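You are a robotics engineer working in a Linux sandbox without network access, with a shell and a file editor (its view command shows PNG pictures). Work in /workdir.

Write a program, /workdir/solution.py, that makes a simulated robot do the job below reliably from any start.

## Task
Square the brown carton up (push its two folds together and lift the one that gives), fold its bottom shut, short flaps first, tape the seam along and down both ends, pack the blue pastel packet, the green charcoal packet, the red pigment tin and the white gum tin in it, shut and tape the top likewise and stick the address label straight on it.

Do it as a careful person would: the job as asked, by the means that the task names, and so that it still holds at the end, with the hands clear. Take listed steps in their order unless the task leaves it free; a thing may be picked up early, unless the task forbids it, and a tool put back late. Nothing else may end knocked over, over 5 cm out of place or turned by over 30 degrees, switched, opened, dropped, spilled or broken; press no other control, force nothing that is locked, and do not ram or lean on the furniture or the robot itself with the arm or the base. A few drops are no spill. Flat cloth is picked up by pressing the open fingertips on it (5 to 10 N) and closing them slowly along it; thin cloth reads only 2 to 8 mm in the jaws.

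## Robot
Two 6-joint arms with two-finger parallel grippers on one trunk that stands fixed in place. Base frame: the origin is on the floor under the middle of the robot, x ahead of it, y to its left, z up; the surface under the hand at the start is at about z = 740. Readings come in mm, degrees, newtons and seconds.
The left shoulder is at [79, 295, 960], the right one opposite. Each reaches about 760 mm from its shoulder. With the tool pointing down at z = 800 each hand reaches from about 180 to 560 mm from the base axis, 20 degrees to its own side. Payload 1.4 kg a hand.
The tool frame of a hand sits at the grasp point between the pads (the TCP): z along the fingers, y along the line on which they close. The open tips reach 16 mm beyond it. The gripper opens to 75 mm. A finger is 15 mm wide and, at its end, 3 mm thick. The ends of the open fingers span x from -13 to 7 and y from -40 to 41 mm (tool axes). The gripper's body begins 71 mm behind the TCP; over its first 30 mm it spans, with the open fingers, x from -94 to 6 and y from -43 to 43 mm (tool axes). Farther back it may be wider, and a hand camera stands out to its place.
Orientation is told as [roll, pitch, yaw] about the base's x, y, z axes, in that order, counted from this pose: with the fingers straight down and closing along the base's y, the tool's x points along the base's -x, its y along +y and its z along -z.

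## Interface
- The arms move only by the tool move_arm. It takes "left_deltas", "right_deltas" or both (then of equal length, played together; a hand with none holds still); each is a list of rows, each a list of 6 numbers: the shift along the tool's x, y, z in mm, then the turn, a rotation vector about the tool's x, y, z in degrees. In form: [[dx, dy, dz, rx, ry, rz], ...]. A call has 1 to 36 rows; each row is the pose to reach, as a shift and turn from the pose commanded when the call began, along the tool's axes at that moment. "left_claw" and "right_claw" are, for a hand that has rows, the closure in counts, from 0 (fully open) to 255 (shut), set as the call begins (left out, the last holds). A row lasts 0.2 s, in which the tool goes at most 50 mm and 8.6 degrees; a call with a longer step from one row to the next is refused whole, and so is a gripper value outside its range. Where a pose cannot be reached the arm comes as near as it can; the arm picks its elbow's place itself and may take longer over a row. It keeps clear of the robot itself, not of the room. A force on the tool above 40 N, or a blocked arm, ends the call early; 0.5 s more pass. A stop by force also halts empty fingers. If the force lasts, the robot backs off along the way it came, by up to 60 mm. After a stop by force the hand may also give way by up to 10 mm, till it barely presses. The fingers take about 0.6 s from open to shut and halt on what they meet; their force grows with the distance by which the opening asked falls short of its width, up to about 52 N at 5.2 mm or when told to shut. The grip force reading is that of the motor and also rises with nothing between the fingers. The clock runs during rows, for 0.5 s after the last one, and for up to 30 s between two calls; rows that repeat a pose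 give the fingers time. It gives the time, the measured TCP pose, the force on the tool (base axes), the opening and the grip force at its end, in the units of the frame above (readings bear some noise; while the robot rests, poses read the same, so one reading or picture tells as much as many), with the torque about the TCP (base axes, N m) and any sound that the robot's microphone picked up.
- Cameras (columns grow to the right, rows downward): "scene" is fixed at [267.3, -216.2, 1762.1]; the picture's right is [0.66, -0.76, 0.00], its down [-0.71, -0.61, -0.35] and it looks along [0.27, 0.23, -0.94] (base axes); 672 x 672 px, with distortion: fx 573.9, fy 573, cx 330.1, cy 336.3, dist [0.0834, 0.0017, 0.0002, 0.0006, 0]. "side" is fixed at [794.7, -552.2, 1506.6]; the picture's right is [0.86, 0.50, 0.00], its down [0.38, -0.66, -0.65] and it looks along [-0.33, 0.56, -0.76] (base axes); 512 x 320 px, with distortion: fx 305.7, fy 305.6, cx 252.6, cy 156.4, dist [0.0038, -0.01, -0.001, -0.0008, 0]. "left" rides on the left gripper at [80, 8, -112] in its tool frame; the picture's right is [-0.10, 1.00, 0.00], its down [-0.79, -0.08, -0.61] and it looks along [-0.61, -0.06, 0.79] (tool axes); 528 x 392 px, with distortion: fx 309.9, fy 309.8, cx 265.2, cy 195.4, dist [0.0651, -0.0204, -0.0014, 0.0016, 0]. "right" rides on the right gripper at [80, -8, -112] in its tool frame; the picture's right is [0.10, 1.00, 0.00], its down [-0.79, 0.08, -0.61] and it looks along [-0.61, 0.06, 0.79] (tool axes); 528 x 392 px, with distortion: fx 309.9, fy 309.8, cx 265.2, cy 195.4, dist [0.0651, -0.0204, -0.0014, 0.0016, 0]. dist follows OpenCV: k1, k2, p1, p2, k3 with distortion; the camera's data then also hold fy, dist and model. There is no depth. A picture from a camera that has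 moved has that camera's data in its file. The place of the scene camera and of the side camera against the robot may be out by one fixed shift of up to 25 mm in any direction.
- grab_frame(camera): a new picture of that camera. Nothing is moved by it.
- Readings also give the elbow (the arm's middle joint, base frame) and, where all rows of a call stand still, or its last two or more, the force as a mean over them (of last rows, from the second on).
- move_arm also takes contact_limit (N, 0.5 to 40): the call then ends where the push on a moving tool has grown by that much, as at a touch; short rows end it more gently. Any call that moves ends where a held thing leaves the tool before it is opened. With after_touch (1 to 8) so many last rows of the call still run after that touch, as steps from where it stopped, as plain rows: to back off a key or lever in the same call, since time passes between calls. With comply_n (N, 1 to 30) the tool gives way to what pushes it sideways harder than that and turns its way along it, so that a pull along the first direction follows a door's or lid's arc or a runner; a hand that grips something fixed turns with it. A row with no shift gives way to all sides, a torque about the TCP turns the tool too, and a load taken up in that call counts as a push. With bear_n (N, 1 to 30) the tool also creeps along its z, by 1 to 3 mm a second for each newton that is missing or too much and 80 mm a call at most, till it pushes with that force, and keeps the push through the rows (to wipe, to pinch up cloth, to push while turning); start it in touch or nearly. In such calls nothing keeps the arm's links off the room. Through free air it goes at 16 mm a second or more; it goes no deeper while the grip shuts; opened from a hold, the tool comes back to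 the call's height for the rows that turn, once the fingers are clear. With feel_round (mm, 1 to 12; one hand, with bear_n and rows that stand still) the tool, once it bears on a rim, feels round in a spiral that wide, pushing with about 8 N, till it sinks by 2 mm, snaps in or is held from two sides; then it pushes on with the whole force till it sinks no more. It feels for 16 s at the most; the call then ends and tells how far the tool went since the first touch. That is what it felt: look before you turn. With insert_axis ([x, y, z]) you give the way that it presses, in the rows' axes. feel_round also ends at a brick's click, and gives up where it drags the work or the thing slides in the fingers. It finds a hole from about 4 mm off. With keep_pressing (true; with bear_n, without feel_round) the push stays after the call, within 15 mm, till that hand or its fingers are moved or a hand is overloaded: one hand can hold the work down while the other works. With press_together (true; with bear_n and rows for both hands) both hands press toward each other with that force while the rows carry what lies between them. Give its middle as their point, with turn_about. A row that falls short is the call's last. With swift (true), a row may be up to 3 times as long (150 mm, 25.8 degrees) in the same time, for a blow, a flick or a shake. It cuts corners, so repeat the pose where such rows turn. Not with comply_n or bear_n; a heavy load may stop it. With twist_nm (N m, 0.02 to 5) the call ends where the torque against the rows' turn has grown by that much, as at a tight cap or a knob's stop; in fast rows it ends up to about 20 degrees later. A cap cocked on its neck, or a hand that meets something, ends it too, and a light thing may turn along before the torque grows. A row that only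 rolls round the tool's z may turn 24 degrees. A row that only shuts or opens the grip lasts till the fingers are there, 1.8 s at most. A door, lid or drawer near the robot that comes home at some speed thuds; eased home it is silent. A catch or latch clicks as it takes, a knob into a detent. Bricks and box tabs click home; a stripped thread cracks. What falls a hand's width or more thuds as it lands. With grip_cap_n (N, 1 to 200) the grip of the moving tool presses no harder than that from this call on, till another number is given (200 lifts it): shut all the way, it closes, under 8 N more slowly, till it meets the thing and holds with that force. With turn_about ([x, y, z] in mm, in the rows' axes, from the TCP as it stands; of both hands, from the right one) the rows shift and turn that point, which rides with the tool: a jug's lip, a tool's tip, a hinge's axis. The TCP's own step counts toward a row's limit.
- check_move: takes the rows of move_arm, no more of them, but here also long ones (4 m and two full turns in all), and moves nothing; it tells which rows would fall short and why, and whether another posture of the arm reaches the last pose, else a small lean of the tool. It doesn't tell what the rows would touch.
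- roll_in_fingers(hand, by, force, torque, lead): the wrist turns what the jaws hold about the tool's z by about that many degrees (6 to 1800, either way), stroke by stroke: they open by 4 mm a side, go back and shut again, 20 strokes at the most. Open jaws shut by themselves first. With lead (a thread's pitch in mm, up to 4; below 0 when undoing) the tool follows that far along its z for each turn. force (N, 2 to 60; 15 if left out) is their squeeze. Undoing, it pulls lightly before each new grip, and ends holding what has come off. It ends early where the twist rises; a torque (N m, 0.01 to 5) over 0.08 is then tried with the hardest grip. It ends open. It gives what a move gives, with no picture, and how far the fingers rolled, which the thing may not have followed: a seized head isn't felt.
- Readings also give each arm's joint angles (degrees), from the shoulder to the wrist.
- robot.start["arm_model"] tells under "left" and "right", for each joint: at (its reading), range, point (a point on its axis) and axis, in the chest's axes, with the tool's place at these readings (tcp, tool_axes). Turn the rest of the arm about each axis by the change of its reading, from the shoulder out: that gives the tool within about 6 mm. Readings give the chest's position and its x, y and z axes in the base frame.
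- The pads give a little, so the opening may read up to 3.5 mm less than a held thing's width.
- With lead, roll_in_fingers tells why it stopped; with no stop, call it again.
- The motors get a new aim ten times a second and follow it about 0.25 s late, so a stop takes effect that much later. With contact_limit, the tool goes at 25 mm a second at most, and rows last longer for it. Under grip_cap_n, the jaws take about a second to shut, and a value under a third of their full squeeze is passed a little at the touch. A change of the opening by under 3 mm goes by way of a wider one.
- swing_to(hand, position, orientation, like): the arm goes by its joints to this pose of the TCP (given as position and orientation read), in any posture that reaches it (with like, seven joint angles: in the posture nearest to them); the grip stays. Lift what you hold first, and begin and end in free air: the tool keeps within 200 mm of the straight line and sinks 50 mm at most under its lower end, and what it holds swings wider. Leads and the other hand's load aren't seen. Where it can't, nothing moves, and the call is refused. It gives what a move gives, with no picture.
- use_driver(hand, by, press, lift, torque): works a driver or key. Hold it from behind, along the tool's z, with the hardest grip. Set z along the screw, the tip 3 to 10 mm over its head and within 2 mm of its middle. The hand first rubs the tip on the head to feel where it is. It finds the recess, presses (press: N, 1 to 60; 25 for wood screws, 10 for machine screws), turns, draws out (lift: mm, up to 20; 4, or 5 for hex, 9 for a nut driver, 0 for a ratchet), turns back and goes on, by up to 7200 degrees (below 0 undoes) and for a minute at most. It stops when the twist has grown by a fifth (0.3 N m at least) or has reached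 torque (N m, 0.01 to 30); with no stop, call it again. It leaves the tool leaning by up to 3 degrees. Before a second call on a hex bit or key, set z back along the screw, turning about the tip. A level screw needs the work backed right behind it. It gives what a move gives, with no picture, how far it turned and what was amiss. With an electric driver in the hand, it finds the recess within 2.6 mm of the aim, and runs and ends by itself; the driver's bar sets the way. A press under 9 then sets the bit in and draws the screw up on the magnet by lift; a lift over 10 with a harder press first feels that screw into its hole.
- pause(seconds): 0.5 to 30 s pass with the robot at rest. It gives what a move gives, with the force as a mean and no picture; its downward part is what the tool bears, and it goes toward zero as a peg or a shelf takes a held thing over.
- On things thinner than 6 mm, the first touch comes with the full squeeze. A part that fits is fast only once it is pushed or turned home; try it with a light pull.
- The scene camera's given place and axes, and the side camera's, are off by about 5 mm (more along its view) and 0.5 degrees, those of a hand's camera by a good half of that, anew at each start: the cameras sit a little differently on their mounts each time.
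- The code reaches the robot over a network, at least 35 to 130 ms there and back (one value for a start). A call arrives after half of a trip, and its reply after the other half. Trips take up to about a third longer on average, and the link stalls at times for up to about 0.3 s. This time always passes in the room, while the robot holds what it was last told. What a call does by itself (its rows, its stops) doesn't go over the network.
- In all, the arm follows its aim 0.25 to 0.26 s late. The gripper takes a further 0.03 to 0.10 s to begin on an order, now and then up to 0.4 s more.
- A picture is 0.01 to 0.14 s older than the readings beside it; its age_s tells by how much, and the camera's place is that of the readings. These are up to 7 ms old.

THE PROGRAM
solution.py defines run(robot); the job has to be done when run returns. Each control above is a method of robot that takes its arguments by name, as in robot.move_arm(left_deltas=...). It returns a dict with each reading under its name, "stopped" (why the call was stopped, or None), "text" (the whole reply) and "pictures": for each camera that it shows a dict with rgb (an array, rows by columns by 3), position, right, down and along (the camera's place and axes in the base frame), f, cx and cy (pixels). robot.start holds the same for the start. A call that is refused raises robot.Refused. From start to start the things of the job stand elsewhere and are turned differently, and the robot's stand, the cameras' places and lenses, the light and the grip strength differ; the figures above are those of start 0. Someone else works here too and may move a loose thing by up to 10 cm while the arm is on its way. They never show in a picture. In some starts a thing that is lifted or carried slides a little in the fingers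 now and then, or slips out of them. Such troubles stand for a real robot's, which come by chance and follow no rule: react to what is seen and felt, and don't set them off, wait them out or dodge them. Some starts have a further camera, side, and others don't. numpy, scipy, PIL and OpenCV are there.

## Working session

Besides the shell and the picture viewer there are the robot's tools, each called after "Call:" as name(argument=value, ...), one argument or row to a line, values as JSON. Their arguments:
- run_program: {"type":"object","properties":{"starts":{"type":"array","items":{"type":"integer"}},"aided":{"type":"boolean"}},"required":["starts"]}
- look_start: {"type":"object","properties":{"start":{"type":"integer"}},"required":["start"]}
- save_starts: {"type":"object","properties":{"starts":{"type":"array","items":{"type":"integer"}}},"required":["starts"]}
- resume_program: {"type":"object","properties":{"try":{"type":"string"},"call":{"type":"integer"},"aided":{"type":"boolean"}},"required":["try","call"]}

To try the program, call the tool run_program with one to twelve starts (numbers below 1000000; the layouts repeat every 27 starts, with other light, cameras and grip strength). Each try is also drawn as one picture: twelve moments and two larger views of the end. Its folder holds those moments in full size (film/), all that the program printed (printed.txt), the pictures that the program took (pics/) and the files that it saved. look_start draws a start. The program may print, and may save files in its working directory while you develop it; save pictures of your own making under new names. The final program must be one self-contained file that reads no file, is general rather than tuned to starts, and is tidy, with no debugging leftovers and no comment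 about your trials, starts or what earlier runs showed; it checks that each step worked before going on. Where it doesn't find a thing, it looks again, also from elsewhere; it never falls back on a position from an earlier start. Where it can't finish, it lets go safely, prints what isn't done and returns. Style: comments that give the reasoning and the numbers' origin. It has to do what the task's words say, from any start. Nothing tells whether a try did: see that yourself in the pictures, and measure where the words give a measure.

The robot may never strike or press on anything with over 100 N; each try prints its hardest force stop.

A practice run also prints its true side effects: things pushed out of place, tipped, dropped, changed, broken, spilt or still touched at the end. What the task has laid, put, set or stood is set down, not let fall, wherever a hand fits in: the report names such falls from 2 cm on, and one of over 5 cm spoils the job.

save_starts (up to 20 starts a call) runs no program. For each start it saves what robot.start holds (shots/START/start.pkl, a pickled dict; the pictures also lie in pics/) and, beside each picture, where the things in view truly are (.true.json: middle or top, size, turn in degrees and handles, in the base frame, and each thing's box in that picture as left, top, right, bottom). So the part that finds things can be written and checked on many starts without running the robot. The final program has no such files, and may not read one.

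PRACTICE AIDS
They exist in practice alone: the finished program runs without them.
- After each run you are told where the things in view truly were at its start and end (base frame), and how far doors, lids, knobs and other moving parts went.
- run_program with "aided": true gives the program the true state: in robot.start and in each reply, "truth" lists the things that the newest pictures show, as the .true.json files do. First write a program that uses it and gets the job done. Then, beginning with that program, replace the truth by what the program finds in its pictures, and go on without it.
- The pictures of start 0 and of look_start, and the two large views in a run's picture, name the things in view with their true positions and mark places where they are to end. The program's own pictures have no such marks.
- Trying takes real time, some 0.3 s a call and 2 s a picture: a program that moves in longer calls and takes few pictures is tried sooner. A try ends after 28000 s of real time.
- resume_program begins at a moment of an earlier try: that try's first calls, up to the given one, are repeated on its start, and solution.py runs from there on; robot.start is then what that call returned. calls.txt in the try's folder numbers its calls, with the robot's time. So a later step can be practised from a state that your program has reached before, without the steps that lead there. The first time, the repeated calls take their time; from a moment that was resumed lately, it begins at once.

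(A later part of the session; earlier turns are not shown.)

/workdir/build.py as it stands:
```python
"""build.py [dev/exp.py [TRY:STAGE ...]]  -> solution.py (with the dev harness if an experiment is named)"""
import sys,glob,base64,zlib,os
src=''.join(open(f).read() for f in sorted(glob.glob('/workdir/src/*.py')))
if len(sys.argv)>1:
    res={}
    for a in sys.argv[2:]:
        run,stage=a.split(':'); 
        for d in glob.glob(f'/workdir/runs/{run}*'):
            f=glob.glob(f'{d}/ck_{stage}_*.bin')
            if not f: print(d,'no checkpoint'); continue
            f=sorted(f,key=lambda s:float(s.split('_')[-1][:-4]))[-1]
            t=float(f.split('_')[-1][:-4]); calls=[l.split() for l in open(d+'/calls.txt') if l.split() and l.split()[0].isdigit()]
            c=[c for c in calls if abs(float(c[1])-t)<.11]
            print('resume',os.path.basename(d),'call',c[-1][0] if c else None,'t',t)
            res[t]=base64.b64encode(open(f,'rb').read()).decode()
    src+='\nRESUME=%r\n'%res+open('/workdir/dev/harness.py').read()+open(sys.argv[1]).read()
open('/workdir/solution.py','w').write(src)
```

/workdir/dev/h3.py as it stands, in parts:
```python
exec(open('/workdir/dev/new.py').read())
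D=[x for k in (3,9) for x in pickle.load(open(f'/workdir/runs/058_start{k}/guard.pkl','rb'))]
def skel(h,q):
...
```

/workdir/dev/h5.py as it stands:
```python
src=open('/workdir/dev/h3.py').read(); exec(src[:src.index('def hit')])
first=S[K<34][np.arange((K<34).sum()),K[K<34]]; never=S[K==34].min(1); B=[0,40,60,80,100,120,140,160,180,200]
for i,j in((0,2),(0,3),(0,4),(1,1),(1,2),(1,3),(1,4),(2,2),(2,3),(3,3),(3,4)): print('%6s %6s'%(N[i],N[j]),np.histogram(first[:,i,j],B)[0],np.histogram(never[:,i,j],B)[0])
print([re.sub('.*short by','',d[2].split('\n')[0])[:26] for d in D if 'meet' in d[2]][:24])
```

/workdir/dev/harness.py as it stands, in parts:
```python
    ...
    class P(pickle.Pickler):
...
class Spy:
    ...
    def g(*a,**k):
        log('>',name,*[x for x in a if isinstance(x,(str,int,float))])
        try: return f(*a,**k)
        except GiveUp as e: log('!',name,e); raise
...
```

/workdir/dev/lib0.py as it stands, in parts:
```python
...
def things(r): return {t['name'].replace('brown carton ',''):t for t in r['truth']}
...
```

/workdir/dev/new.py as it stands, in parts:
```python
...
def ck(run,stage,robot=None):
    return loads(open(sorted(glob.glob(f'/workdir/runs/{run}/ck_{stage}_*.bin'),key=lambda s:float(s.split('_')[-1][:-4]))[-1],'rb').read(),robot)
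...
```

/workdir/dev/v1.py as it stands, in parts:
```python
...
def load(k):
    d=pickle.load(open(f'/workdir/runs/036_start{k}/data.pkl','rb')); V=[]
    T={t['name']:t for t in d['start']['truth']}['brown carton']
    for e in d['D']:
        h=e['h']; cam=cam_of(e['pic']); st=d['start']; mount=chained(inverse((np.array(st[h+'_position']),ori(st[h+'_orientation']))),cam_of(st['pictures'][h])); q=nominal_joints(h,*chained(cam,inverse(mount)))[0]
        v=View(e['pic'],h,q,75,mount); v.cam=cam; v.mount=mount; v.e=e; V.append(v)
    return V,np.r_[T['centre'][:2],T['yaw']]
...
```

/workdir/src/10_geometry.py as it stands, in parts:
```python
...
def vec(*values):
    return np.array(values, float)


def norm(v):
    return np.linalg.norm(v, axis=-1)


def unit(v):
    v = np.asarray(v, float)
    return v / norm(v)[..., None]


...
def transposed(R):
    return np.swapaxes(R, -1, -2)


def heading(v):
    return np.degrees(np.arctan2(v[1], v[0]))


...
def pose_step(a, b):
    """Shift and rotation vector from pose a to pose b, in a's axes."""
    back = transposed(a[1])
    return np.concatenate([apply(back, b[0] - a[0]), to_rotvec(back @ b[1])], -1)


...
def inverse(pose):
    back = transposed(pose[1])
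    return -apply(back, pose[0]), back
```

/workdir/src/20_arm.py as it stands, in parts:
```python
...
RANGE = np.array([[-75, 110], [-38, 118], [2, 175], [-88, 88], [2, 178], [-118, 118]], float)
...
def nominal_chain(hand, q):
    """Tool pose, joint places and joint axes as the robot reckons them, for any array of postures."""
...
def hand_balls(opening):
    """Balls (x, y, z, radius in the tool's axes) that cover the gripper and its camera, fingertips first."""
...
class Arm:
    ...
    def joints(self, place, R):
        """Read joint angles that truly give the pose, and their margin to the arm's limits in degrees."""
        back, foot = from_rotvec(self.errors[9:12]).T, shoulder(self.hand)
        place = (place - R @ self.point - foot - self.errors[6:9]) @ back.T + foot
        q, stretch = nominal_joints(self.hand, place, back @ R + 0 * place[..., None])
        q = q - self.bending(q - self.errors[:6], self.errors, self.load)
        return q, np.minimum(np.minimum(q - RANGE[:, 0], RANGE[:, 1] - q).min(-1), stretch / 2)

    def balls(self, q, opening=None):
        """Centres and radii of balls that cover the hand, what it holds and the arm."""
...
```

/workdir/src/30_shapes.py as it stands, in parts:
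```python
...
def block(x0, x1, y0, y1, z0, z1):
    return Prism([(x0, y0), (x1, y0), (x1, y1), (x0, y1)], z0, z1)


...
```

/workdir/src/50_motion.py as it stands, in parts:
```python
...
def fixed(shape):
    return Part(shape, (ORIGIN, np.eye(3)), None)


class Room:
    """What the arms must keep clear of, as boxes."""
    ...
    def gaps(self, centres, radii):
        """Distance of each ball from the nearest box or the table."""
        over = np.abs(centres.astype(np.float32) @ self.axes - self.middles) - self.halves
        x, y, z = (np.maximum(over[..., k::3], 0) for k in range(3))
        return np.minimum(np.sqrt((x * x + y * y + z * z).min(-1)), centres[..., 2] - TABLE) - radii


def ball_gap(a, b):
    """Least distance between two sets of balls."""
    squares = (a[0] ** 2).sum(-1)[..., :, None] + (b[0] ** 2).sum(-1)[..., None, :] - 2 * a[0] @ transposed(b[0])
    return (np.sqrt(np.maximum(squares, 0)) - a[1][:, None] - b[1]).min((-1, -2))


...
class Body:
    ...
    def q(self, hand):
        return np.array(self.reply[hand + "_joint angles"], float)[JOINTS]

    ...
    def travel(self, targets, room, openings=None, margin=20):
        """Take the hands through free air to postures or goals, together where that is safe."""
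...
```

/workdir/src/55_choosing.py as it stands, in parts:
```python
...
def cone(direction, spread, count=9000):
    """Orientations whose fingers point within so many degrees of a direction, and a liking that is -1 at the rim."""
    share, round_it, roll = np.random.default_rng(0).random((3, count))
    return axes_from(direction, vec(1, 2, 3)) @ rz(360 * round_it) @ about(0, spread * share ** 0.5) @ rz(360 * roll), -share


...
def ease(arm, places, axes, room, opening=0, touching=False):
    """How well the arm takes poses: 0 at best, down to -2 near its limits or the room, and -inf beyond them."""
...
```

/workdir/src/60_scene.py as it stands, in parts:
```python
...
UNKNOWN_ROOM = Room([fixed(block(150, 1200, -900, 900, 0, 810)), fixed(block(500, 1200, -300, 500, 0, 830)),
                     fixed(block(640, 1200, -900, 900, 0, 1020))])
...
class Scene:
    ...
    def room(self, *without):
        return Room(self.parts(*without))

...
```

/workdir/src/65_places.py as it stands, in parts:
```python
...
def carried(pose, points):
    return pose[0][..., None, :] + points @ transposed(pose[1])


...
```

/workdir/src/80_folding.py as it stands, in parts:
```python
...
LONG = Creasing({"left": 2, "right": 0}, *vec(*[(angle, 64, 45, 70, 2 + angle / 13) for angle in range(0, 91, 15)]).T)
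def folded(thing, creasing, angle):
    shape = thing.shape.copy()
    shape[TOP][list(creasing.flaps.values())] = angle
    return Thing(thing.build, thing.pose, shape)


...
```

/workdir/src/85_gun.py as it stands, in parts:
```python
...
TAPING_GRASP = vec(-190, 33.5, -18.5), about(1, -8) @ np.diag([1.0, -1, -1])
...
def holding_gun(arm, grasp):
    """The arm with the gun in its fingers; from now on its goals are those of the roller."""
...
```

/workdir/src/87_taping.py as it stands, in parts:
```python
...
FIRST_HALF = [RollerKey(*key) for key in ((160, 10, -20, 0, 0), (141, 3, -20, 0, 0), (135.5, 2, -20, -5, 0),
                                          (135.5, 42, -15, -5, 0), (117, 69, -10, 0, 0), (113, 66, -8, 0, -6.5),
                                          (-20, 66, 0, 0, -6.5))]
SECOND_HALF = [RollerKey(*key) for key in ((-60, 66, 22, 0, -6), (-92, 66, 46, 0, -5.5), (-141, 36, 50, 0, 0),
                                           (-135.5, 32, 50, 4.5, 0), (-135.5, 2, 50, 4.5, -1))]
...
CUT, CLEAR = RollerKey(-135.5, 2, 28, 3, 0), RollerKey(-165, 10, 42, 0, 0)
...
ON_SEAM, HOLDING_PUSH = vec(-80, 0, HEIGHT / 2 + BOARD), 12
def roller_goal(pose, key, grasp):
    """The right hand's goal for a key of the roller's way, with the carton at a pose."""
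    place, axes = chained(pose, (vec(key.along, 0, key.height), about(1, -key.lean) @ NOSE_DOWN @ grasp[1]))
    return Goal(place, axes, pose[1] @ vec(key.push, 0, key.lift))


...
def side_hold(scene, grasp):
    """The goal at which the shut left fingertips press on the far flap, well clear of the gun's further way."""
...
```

```bash
cd /workdir && cat > dev/h6.py <<'E'
exec(open('/workdir/dev/new.py').read())
for run,st in (('057_start8','05'),('057_start4','05'),('057_start0','05'),('057_start0','10'),('056_start2','05'),('056_start3','05'),('056_start3','10'),('056_start2','10')):
    scene=ck(run,st); scene.things['carton']=folded(scene.things['carton'],LONG,90); scene.things.pop('gun'); grasp=TAPING_GRASP
    left, right, pose = *scene.body.arms.values(), scene.things["carton"].pose; holding_gun(right,grasp)
    qs=[right.joints(*roller_goal(pose, key, grasp)[:2])[0] for key in (FIRST_HALF[-1], *SECOND_HALF, CUT)]
    gunners=[right.balls(q) for q in qs]
    def linkgap(ql):
        L=left.balls(ql,0); n=len(hand_balls(0)); out=[]
        for c,r in gunners:
            keep=np.r_[:n,len(r)-10:len(r)]
            out+=[ball_gap((L[0][...,-10:,:],L[1][-10:]),(c[keep],r[keep])),ball_gap(L,(c[-10:],r[-10:]))]
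        return np.min(out,0)
    h=side_hold(scene,grasp); q=left.joints(*h[:2])[0]; print(run,st,pose[0].round(),round(heading(pose[1][:,0])),'chosen',q.round(),linkgap(q).round(),carried(inverse(pose),h.place).round())
    axes,liking=cone(-Z,76,4000)
    for along in (-90,-60,-30,0,30,60):
        place=carried(pose,vec(along,65,ON_SEAM[2]))[0]; sc=ease(left,place,axes,scene.room(),touching=True); able=np.isfinite(sc)
        if not able.any(): continue
        Q=left.joints(place,axes[able])[0]; g=np.min([ball_gap(left.balls(Q,0),x) for x in gunners],0); lg=linkgap(Q); ok=g>15
        if ok.any(): k=np.argmax(lg*ok); print('   ',along,ok.sum(),'best link gap',lg[k].round(),'gap',g[k].round(),Q[k].round(),sc[able][k].round(1),'lean',np.degrees(np.arccos(-axes[able][k][2,2])).round())
E
python dev/h6.py | head -70
```

```text
057_start8 05 [425. -90. 876.] -41 chosen [31. 49. 48. 58. 62. -2.] 64.0 [[-0. 65. 54.]]
    -90 212 best link gap 115.0 gap 34.0 [ 17.  28. 110.   7.  29.  52.] -0.6 lean 67.0
    -60 189 best link gap 110.0 gap 34.0 [ 18.  33. 103.   7.  30.  56.] -0.6 lean 67.0
    -30 178 best link gap 105.0 gap 35.0 [20. 38. 95.  7. 31. 58.] -0.6 lean 67.0
    0 154 best link gap 101.0 gap 36.0 [21. 43. 86.  9. 32. 60.] -0.6 lean 67.0
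    30 112 best link gap 93.0 gap 48.0 [24. 45. 77. 11. 38. 38.] -0.3 lean 65.0
    60 78 best link gap 85.0 gap 32.0 [25. 48. 73.  7. 42. 56.] -0.1 lean 65.0
057_start4 05 [434. -65. 876.] -41 chosen [ 20.  48.  59.  54.  33. -17.] 68.0 [[ 0. 65. 54.]]
    -90 197 best link gap 99.0 gap 33.0 [ 13.  21. 117.   3.  31.  27.] -0.8 lean 68.0
    -60 167 best link gap 92.0 gap 30.0 [ 17.  22. 108.  27.  24. -94.] -0.7 lean 68.0
    -30 160 best link gap 85.0 gap 27.0 [ 19.  25. 105.  21.  26. -94.] -0.7 lean 68.0
    0 137 best link gap 81.0 gap 36.0 [16. 47. 78. 34. 29. 66.] -1.0 lean 64.0
    30 97 best link gap 74.0 gap 32.0 [19. 43. 83. 13. 36. 53.] -0.1 lean 65.0
    60 66 best link gap 68.0 gap 33.0 [20. 48. 74. 14. 38. 49.] -0.3 lean 65.0
057_start0 05 [426. -65. 876.] -41 chosen [ 19.  50.  57.  54.  29. -16.] 63.0 [[ 0. 65. 54.]]
    -90 197 best link gap 95.0 gap 33.0 [ 12.  18. 120.  -2.  29.  26.] -0.8 lean 68.0
    -60 182 best link gap 89.0 gap 30.0 [ 17.  19. 111.  22.  23. -95.] -0.7 lean 68.0
    -30 162 best link gap 82.0 gap 26.0 [ 19.  23. 107.  16.  24. -95.] -0.7 lean 68.0
    0 147 best link gap 78.0 gap 36.0 [16. 44. 81. 28. 27. 65.] -1.0 lean 64.0
    30 108 best link gap 72.0 gap 31.0 [19. 40. 86.  7. 34. 52.] -0.1 lean 65.0
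    60 74 best link gap 67.0 gap 32.0 [20. 45. 78.  8. 36. 48.] -0.3 lean 65.0
057_start0 10 [483. -62. 794.] -43 chosen [19. 45. 81. 22. 47.  4.] 70.0 [[-30.  65.  54.]]
    -90 164 best link gap 95.0 gap 27.0 [  12.   36.  106.   20.   21. -106.] -0.7 lean 68.0
    -60 137 best link gap 86.0 gap 25.0 [  14.   38.  102.   14.   22. -104.] -0.7 lean 68.0
    -30 107 best link gap 77.0 gap 36.0 [ 16.  42.  98.  -3.  25. -50.] -0.6 lean 70.0
    0 65 best link gap 70.0 gap 24.0 [ 18.  47.  86.  14.  24. -97.] -1.0 lean 68.0
    30 18 best link gap 59.0 gap 23.0 [ 19.  52.  79.   1.  27. -46.] -0.6 lean 70.0
    60 1 best link gap 44.0 gap 16.0 [ 22.  52.  82. -11.  37. -36.] -0.4 lean 69.0
056_start2 05 [433. -69. 876.] -41 chosen [ 21.  51.  54.  53.  33. -18.] 67.0 [[ 0. 65. 54.]]
    -90 195 best link gap 101.0 gap 33.0 [ 14.  24. 112.   6.  32.  44.] -0.1 lean 65.0
    -60 166 best link gap 94.0 gap 33.0 [ 16.  27. 108.  -0.  31.  29.] -0.8 lean 68.0
    -30 160 best link gap 87.0 gap 35.0 [ 18.  32. 100.   0.  33.  32.] -0.8 lean 68.0
    0 132 best link gap 82.0 gap 36.0 [18. 46. 79. 20. 27. 57.] -0.6 lean 67.0
    30 93 best link gap 74.0 gap 31.0 [20. 45. 79. 11. 36. 53.] -0.1 lean 65.0
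    60 57 best link gap 68.0 gap 32.0 [22. 50. 70. 12. 37. 49.] -0.3 lean 65.0
056_start3 05 [431. -66. 876.] -41 chosen [ 20.  55.  47.  63.  30. -16.] 59.0 [[ 0. 65. 54.]]
    -90 178 best link gap 97.0 gap 33.0 [ 13.  22. 114.   7.  31.  38.] -0.3 lean 65.0
    -60 156 best link gap 90.0 gap 33.0 [ 15.  26. 109.   3.  31.  29.] -0.8 lean 68.0
    -30 146 best link gap 83.0 gap 29.0 [ 19.  27.  99.  26.  24. -91.] -0.7 lean 68.0
    0 122 best link gap 77.0 gap 36.0 [17. 46. 80. 24. 26. 56.] -0.6 lean 67.0
    30 79 best link gap 70.0 gap 30.0 [19. 44. 80. 14. 35. 52.] -0.1 lean 65.0
    60 49 best link gap 64.0 gap 31.0 [21. 49. 71. 15. 37. 48.] -0.3 lean 65.0
056_start3 10 [470. -68. 794.] -49 chosen [ 14.  49.  76.  46.  30. -29.] 56.0 [[-90.  65.  54.]]
    -90 92 best link gap 76.0 gap 21.0 [  14.   37.  103.   24.   21. -104.] -0.7 lean 68.0
    -60 49 best link gap 68.0 gap 17.0 [  16.   40.  100.   17.   23. -102.] -0.9 lean 68.0
    -30 17 best link gap 58.0 gap 23.0 [ 18.  44.  96.  -0.  26. -48.] -0.6 lean 70.0
056_start2 10 [481. -64. 794.] -43 chosen [ 20.  46.  80.  19.  42. -10.] 73.0 [[-30.  65.  54.]]
    -90 157 best link gap 96.0 gap 27.0 [  14.   38.  102.   21.   22. -104.] -0.7 lean 68.0
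    -60 128 best link gap 88.0 gap 28.0 [  16.   42.   96.   20.   23. -100.] -0.9 lean 68.0
    -30 98 best link gap 78.0 gap 35.0 [16. 50. 88. -4. 31. 29.] -0.8 lean 68.0
    0 57 best link gap 69.0 gap 36.0 [ 19.  49.  85.   1.  27. -47.] -0.6 lean 70.0
    30 15 best link gap 62.0 gap 22.0 [ 20.  55.  75.   4.  28. -45.] -0.6 lean 70.0
    60 1 best link gap 43.0 gap 15.0 [ 23.  54.  77.  -8.  39. -36.] -0.4 lean 69.0
```

```bash
cd /workdir && cat > dev/x_guard.py <<'E'
def main(scene):
    body=scene.body; rng=np.random.default_rng(1); out=[]; arms=body.arms
    room=Room([fixed(block(0,1,0,1,0,1))]); lo=vec(10,-15,30,-50,30,-110); hi=vec(100,70,150,85,150,110)
    def gap(a,b): return ball_gap(arms['left'].balls(a,0),arms['right'].balls(b,0))
    def free(h,q): return room.gaps(*arms[h].balls(q,0)).min(-1)>25
    body.travel({'right':vec(20,-5,120,0,110,0)},UNKNOWN_ROOM)
    for ql in ([30,48,49,58,60,-2],[20,40,60,54,33,-17],[60,20,70,70,120,0]):
        body.travel({'left':vec(*ql)},UNKNOWN_ROOM); a=body.q('left'); n=0
        q=rng.uniform(lo,hi,(20000,6)); q=q[free('right',q)]; g=gap(a,q)
        for b in q[(g<0)&(g>-45)]:
            d=rng.normal(0,6,6)-vec(25,0,0,0,0,0); B=(b+np.linspace(1.3,0,34)[:,None]*d).clip(*RANGE.T)
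            if gap(a,B[0])<110 or not free('right',B).all(): continue
            s=body.drives['right'].sent
            rows=pose_step(nominal_chain('right',s),nominal_chain('right',np.vstack([(s+B[0])/2,B]))).tolist()
            try: r=body.robot.check_move(right_deltas=rows)
            except body.robot.Refused as e: continue
            out.append((np.tile(a,(34,1)),B,r['text'])); n+=1
            if n>=110: break
    pickle.dump(out,open('guard.pkl','wb'))
E
python build.py dev/x_guard.py
```

```text
(no output)
```

Call:
run_program(
  starts=[3],
  aided=true,
)

```text
start 3: the program ran to its end; ended at 27 s after 334 calls; force stops 0; side effects: none; picture: runs/059_start3/film.png
truly, at the start (base frame, mm): brown carton middle [459.0, -98.0, 742.0], turned -93.0 degrees; blue pastel packet middle [471.0, 99.0, 752.0], turned 3.0 degrees; brown carton inside top [415.0, -96.0, 828.0], turned -93.0 degrees; green charcoal packet middle [336.0, 248.0, 751.0], turned -19.0 degrees; red pigment tin middle [568.0, 267.0, 761.0], turned 103.0 degrees; white gum tin middle [444.0, 240.0, 758.0], turned 175.0 degrees; address label middle [620.0, 155.0, 815.0], turned -90.0 degrees; brown carton left bottom flap middle [371.0, -59.0, 749.0], turned to 0.0 degrees (shut 90.0, open 0.0); brown carton front bottom flap middle [365.0, -94.0, 742.0], turned to 0.0 degrees (shut 90.0, open 0.0); brown carton back bottom flap middle [357.0, -263.0, 752.0], turned to 0.0 degrees (shut 90.0, open 0.0); brown carton left wall middle [461.0, -63.0, 749.0], turned to 2.0 degrees (shut 90.0, open 0.0); brown carton right bottom flap middle [359.0, -298.0, 745.0], turned to -0.0 degrees (shut 90.0, open 0.0); brown carton back wall middle [451.0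, -268.0, 752.0], turned to 178.0 degrees (shut 90.0, open 0.0); brown carton right wall middle [449.0, -303.0, 745.0], turned to 2.0 degrees (shut 90.0, open 0.0); brown carton left top flap middle [551.0, -67.0, 749.0], turned to 0.0 degrees (shut 90.0, open 0.0); brown carton front top flap middle [553.0, -103.0, 742.0], turned to 0.0 degrees (shut 90.0, open 0.0)
truly, at the end (base frame, mm): brown carton middle [459.0, -98.0, 742.0], turned -93.0 degrees; blue pastel packet middle [471.0, 99.0, 752.0], turned 3.0 degrees; brown carton inside top [415.0, -96.0, 828.0], turned -93.0 degrees; green charcoal packet middle [336.0, 248.0, 751.0], turned -19.0 degrees; red pigment tin middle [568.0, 267.0, 761.0], turned 103.0 degrees; white gum tin middle [444.0, 240.0, 758.0], turned 175.0 degrees; address label middle [620.0, 155.0, 815.0], turned -90.0 degrees; brown carton back wall middle [451.0, -268.0, 752.0], turned to 178.0 degrees (shut 90.0, open 0.0); brown carton back top flap middle [544.0, -272.0, 752.0], turned to 0.0 degrees (shut 90.0, open 0.0); brown carton right wall middle [449.0, -303.0, 745.0], turned to 2.0 degrees (shut 90.0, open 0.0); brown carton right top flap middle [539.0, -307.0, 745.0], turned to -0.0 degrees (shut 90.0, open 0.0); brown carton left bottom flap middle [371.0, -59.0, 749.0], turned to 0.0 degrees (shut 90.0, open 0.0); brown carton front top flap middle [553.0, -103.0, 742.0], turned to 0.0 degrees (shut 90.0, open 0.0); brown carton back bottom flap middle [357.0, -263.0, 752.0], turned to 0.0 degrees (shut 90.0, open 0.0); brown carton left wall middle [461.0, -63.0, 749.0], turned to 2.0 degrees (shut 90.0, open 0.0); brown carton left top flap middle [551.0, -67.0, 749.0], turned to 0.0 degrees (shut 90.0, open 0.0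)
truly, parts that move: brown carton left bottom flap turns from 90 (shut) to 0 (open) degrees: 0 at the start, 0 to 0 on the way, 0 at the end; brown carton front bottom flap turns from 90 (shut) to 0 (open) degrees: 0 at the start, 0 to 0 on the way, 0 at the end; brown carton back bottom flap turns from 90 (shut) to 0 (open) degrees: 0 at the start, 0 to 0 on the way, 0 at the end; brown carton left wall turns from 90 (shut) to 0 (open) degrees: 2 at the start, 2 to 2 on the way, 2 at the end; brown carton right bottom flap turns from 90 (shut) to 0 (open) degrees: -0 at the start, -0 to -0 on the way, -0 at the end; brown carton back wall turns from 90 (shut) to 0 (open) degrees: 178 at the start, 178 to 178 on the way, 178 at the end; brown carton right wall turns from 90 (shut) to 0 (open) degrees: 2 at the start, 2 to 2 on the way, 2 at the end; brown carton left top flap turns from 90 (shut) to 0 (open) degrees: 0 at the start, 0 to 0 on the way, 0 at the end
```

```bash
cd /workdir && sed -i "s#for k in (3,9) for x in pickle.load(open(f'/workdir/runs/058#for k in (3,) for x in pickle.load(open(f'/workdir/runs/059#" dev/h3.py && python dev/h3.py && python dev/h5.py | head -11
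```

```text
330 57.89012966168528
motor e-p5 120 148
fore p4-tcp 85 161
up p4-tcp 190 167
fore cam 65 171
wrist motor 110 175
motor e-p5 105 180
wrist p4-tcp 70 184
[  0  11  55 180  39  40   5] [  0  10  53 144  39  40   5]
K [ 0  0  5 21 28 70 72 81]
motor e-p5 120 115 of 291
fore p4-tcp 85 129 of 291
up p4-tcp 190 134 of 291
fore cam 65 139 of 291
fore motor 110 143 of 291
fail [ 69. 103. 127. 146. 174.] never [ 99. 145. 164. 180. 209.]
.XXX.XXXXXXXXXXXXXXXXX.XXXXXXXXXXXXXXXXXXXXXXXXXXX.XXXXXXXXXXXXXXXXXXXX.XXX..X.X..XX..XXXXXXXXX.XXX.XXXXXXXXXX.XXXXXX.XXXX.XXXX.XXX..XXX.XXXXXXX.XXXXX.XXXXXXXXXXXXX.XXXXX..XXX.XXXXXXXXX.XXXXXXXXXXXXXXX.XX.XXXXX.X.XXXXXXXXXXXXX.XXXXXXXXXXXXXX.XXXXXXXXXXXX.XXXXXXXX.XXXXXXXXXXXXXXXXXXXX.XXXXXXXXXX.XXXXXXXXXXXXXXXXXXXXXXXXXX.XXXXXXX
    up  wrist [ 0  0  0  0  0  0  1 27 20] [0 0 0 0 0 0 0 1 1]
    up  motor [ 0  0  0  0  0  0  7 30 18] [0 0 0 0 0 0 0 1 1]
    up finger [ 0  0  0  0  0  0  7 21 15] [0 0 0 0 0 0 0 0 1]
  fore   fore [ 0  0  0  5  5 12 20 21 34] [0 0 0 0 0 0 4 0 4]
  fore  wrist [ 0  0  3  8 17 45 40 49 64] [0 0 0 0 0 2 7 3 4]
  fore  motor [ 0  0  5 32 70 76 55 33 17] [ 0  0  0  1  1  3  9 12  8]
  fore finger [ 0  6 30 46 47 60 54 28 17] [ 0  0  2  1  2  3  8 12  6]
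 wrist  wrist [ 0  0  3  7 12 31 34 77 50] [0 0 0 0 0 2 6 5 7]
 wrist  motor [ 0  0  5 48 86 55 47 33 10] [ 0  0  0  1  7 11  9  9  1]
 motor  motor [ 0  7 17 42 51 43 42 26 15] [ 0  1  5  7  6 10  3  6  1]
 motor finger [18 22 30 47 41 39 27 16 13] [8 4 7 3 5 7 2 3 0]
```

```bash
cd /workdir && cat > dev/h7.py <<'E'
exec(open('/workdir/dev/new.py').read())
from scipy.optimize import least_squares
D=pickle.load(open('/workdir/runs/059_start3/guard.pkl','rb')); QA=[];QB=[];Y=[]
for A,B,txt in D:
    r=[int(x) for x in re.findall(r'row (\d+): the arm would meet the other',txt)]; allr=[int(x) for x in re.findall(r'short: row (\d+)',txt)]
    if r and min(r)>3 and min(r)==min(allr): k=min(r)-3; QA.append(A[k]);QB.append(B[k]);Y.append(1)
    elif not allr: QA.append(A[-1]);QB.append(B[-1]);Y.append(0)
QA,QB,Y=map(np.array,(QA,QB,Y))
def frames(h,q):
    c=nominal_chain(h,q); p=c.points; y=c.hinges[:,1]; F=[]
    for a,b in((1,2),(2,3),(3,4)):
        z=unit(p[:,b]-p[:,a]); F.append((p[:,a],np.stack([np.cross(y,z),y,z],-1)))
    return F+[(p[:,4],c.axes)]
FA,FB=frames('left',QA),frames('right',QB); t=np.linspace(0,1,12)[:,None]; L=[0,1,2,3,3]
def gaps(x,FA=FA,FB=FB):
    x=x.reshape(-1,7); P=[[F[l][0][:,None]+(c[:3]+t*(c[3:6]-c[:3]))@transposed(F[l][1]) for l,c in zip(L,x)] for F in(FA,FB)]
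    a,b=np.stack(P[0],1),np.stack(P[1],1)
    g=norm(a[:,:,None,:,None]-b[:,None,:,None,:]).min((3,4))-x[:,6][:,None]-x[:,6]
    return g
x0=vec(0,0,30,0,0,264,90, 0,0,0,0,0,252,50, 0,0,0,0,0,74,50, 0,0,0,0,0,80,55, 40,0,50,120,0,50,20)
def res(x,hh):
    g=gaps(x); 
    if not hh: g[:,3:,3:]=999
    g=g.min((1,2)); return np.r_[np.where(Y,g,np.minimum(g,0)),(x-x0)/25]
for hh in (1,0):
    s=least_squares(res,x0,loss='soft_l1',f_scale=6,args=(hh,),diff_step=None,max_nfev=40); print(s.cost); print(s.x.reshape(-1,7).round()); r=s.fun[:len(Y)]; print(np.percentile(r[Y==1],[2,10,25,50,75,90,98]).round(),np.sort(r[Y==0])[:6].round())
    print(np.bincount(gaps(s.x)[Y==1].reshape(-1,25).argmin(1),minlength=25).reshape(5,5))
    real=[([30,48,49,58,60,-2],[83,-7,130,-27,128,-43]),([72,30,64,81,138,-6],[19,32,49,81,65,107])]
    print(gaps(s.x,frames('left',np.array([r[0] for r in real],float)),frames('right',np.array([r[1] for r in real],float))).min((1,2)))
E
timeout 500 python dev/h7.py
```

```text
111.88785814108614
[[ -6.  17.  -3. -14.  -4.  -9. 287.]
 [-57.  13.  -7. -23. -51. 282.   9.]
 [ -1.  21.  -6. -53.  -4.  87.  19.]
 [  1.  24.  -4.   5. -23. 130.   2.]
 [142. -23.  -1. 131.   5. 109.  -1.]]
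[-1. -0. -0.  0.  0.  0.  1.] [-1. -0. -0. -0. -0. -0.]
[[288   0   0   0   0]
 [  0   0   0   0   2]
 [  0   0   0   0   0]
 [  0   0   0   1   0]
 [  0   0   0   0   0]]
[  4.9  -35.68]
102.70020956221147
[[ -4.  20.  -3.  -6. -15.  -7. 279.]
 [ -4. -23.   8.  19.  -6. 245.  18.]
 [ -1.  24.  -3. -74.   2.  53.  21.]
 [-14. -60.  90.   5.  39. 114.  36.]
 [ 37. -16.  58. 140.  18.  41.  17.]]
[-1. -0. -0. -0.  0.  0.  1.] [-1. -1. -0. -0. -0. -0.]
[[224   0   0   0   0]
 [  0   0   0   0   0]
 [  0   0   0   0   1]
 [  5   0   1  41  19]
 [  0   0   0   0   0]]
[-64.89 -63.31]
```

```bash
cd /workdir && python - <<'E'
s=open('dev/h7.py').read()
s=s.replace("QB.append(B[k]);Y.append(1)","QB.append(B[k]);Y.append(1); QA.append(A[0]);QB.append(B[max(0,k-7)]);Y.append(0)").replace("np.minimum(g,0)),(x-x0)/25]","np.minimum(g-3,0)),(x-x0)/12]").replace("diff_step=None,max_nfev=40","max_nfev=25,bounds=(np.tile([-999]*6+[0],5),np.tile([999]*6+[130],5))")
open('dev/h7.py','w').write(s)
E
timeout 550 python dev/h7.py
```

```text
16127.142539405826
[[   0.    0.   30.   -6.   60.  229.  103.]
 [-100.  -47.   44.  -35.   -2.  256.   50.]
 [ -51.   -9.   48.  -52.  -14.   47.   63.]
 [ -26.    5.   29.   -2.   -8.   99.   38.]
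 [  23.    2.   28.  102.   -9.   42.    8.]]
[-33. -20.  -6.   1.  10.  21.  39.] [-41. -33. -27. -26. -23. -20.]
[[ 0  0  0  0  0]
 [ 0  3  1 15  8]
 [29 39 19 48 14]
 [ 8 16 46 35 10]
 [ 0  0  0  0  0]]
[ 67.23 -95.58]
9623.409844442462
[[  0.   0.  30. -20.  14. 263.  92.]
 [-55. -11.  29.  -0. -15. 262.  44.]
 [  3.   3.  12. -53.  -7.  71.  48.]
 [ -3. -12.  83.  31.  -3. 108.  59.]
 [ 26. -41.  72. 138.  -5.  38.   4.]]
[-25. -13.  -6.   0.   7.  14.  26.] [-44. -24. -24. -11.  -8.  -6.]
[[ 0  0  0  0  0]
 [ 0  1  4 23  3]
 [21 22 11 28 11]
 [10  6 81 62  8]
 [ 0  0  0  0  0]]
[ 19.14 -35.05]
```

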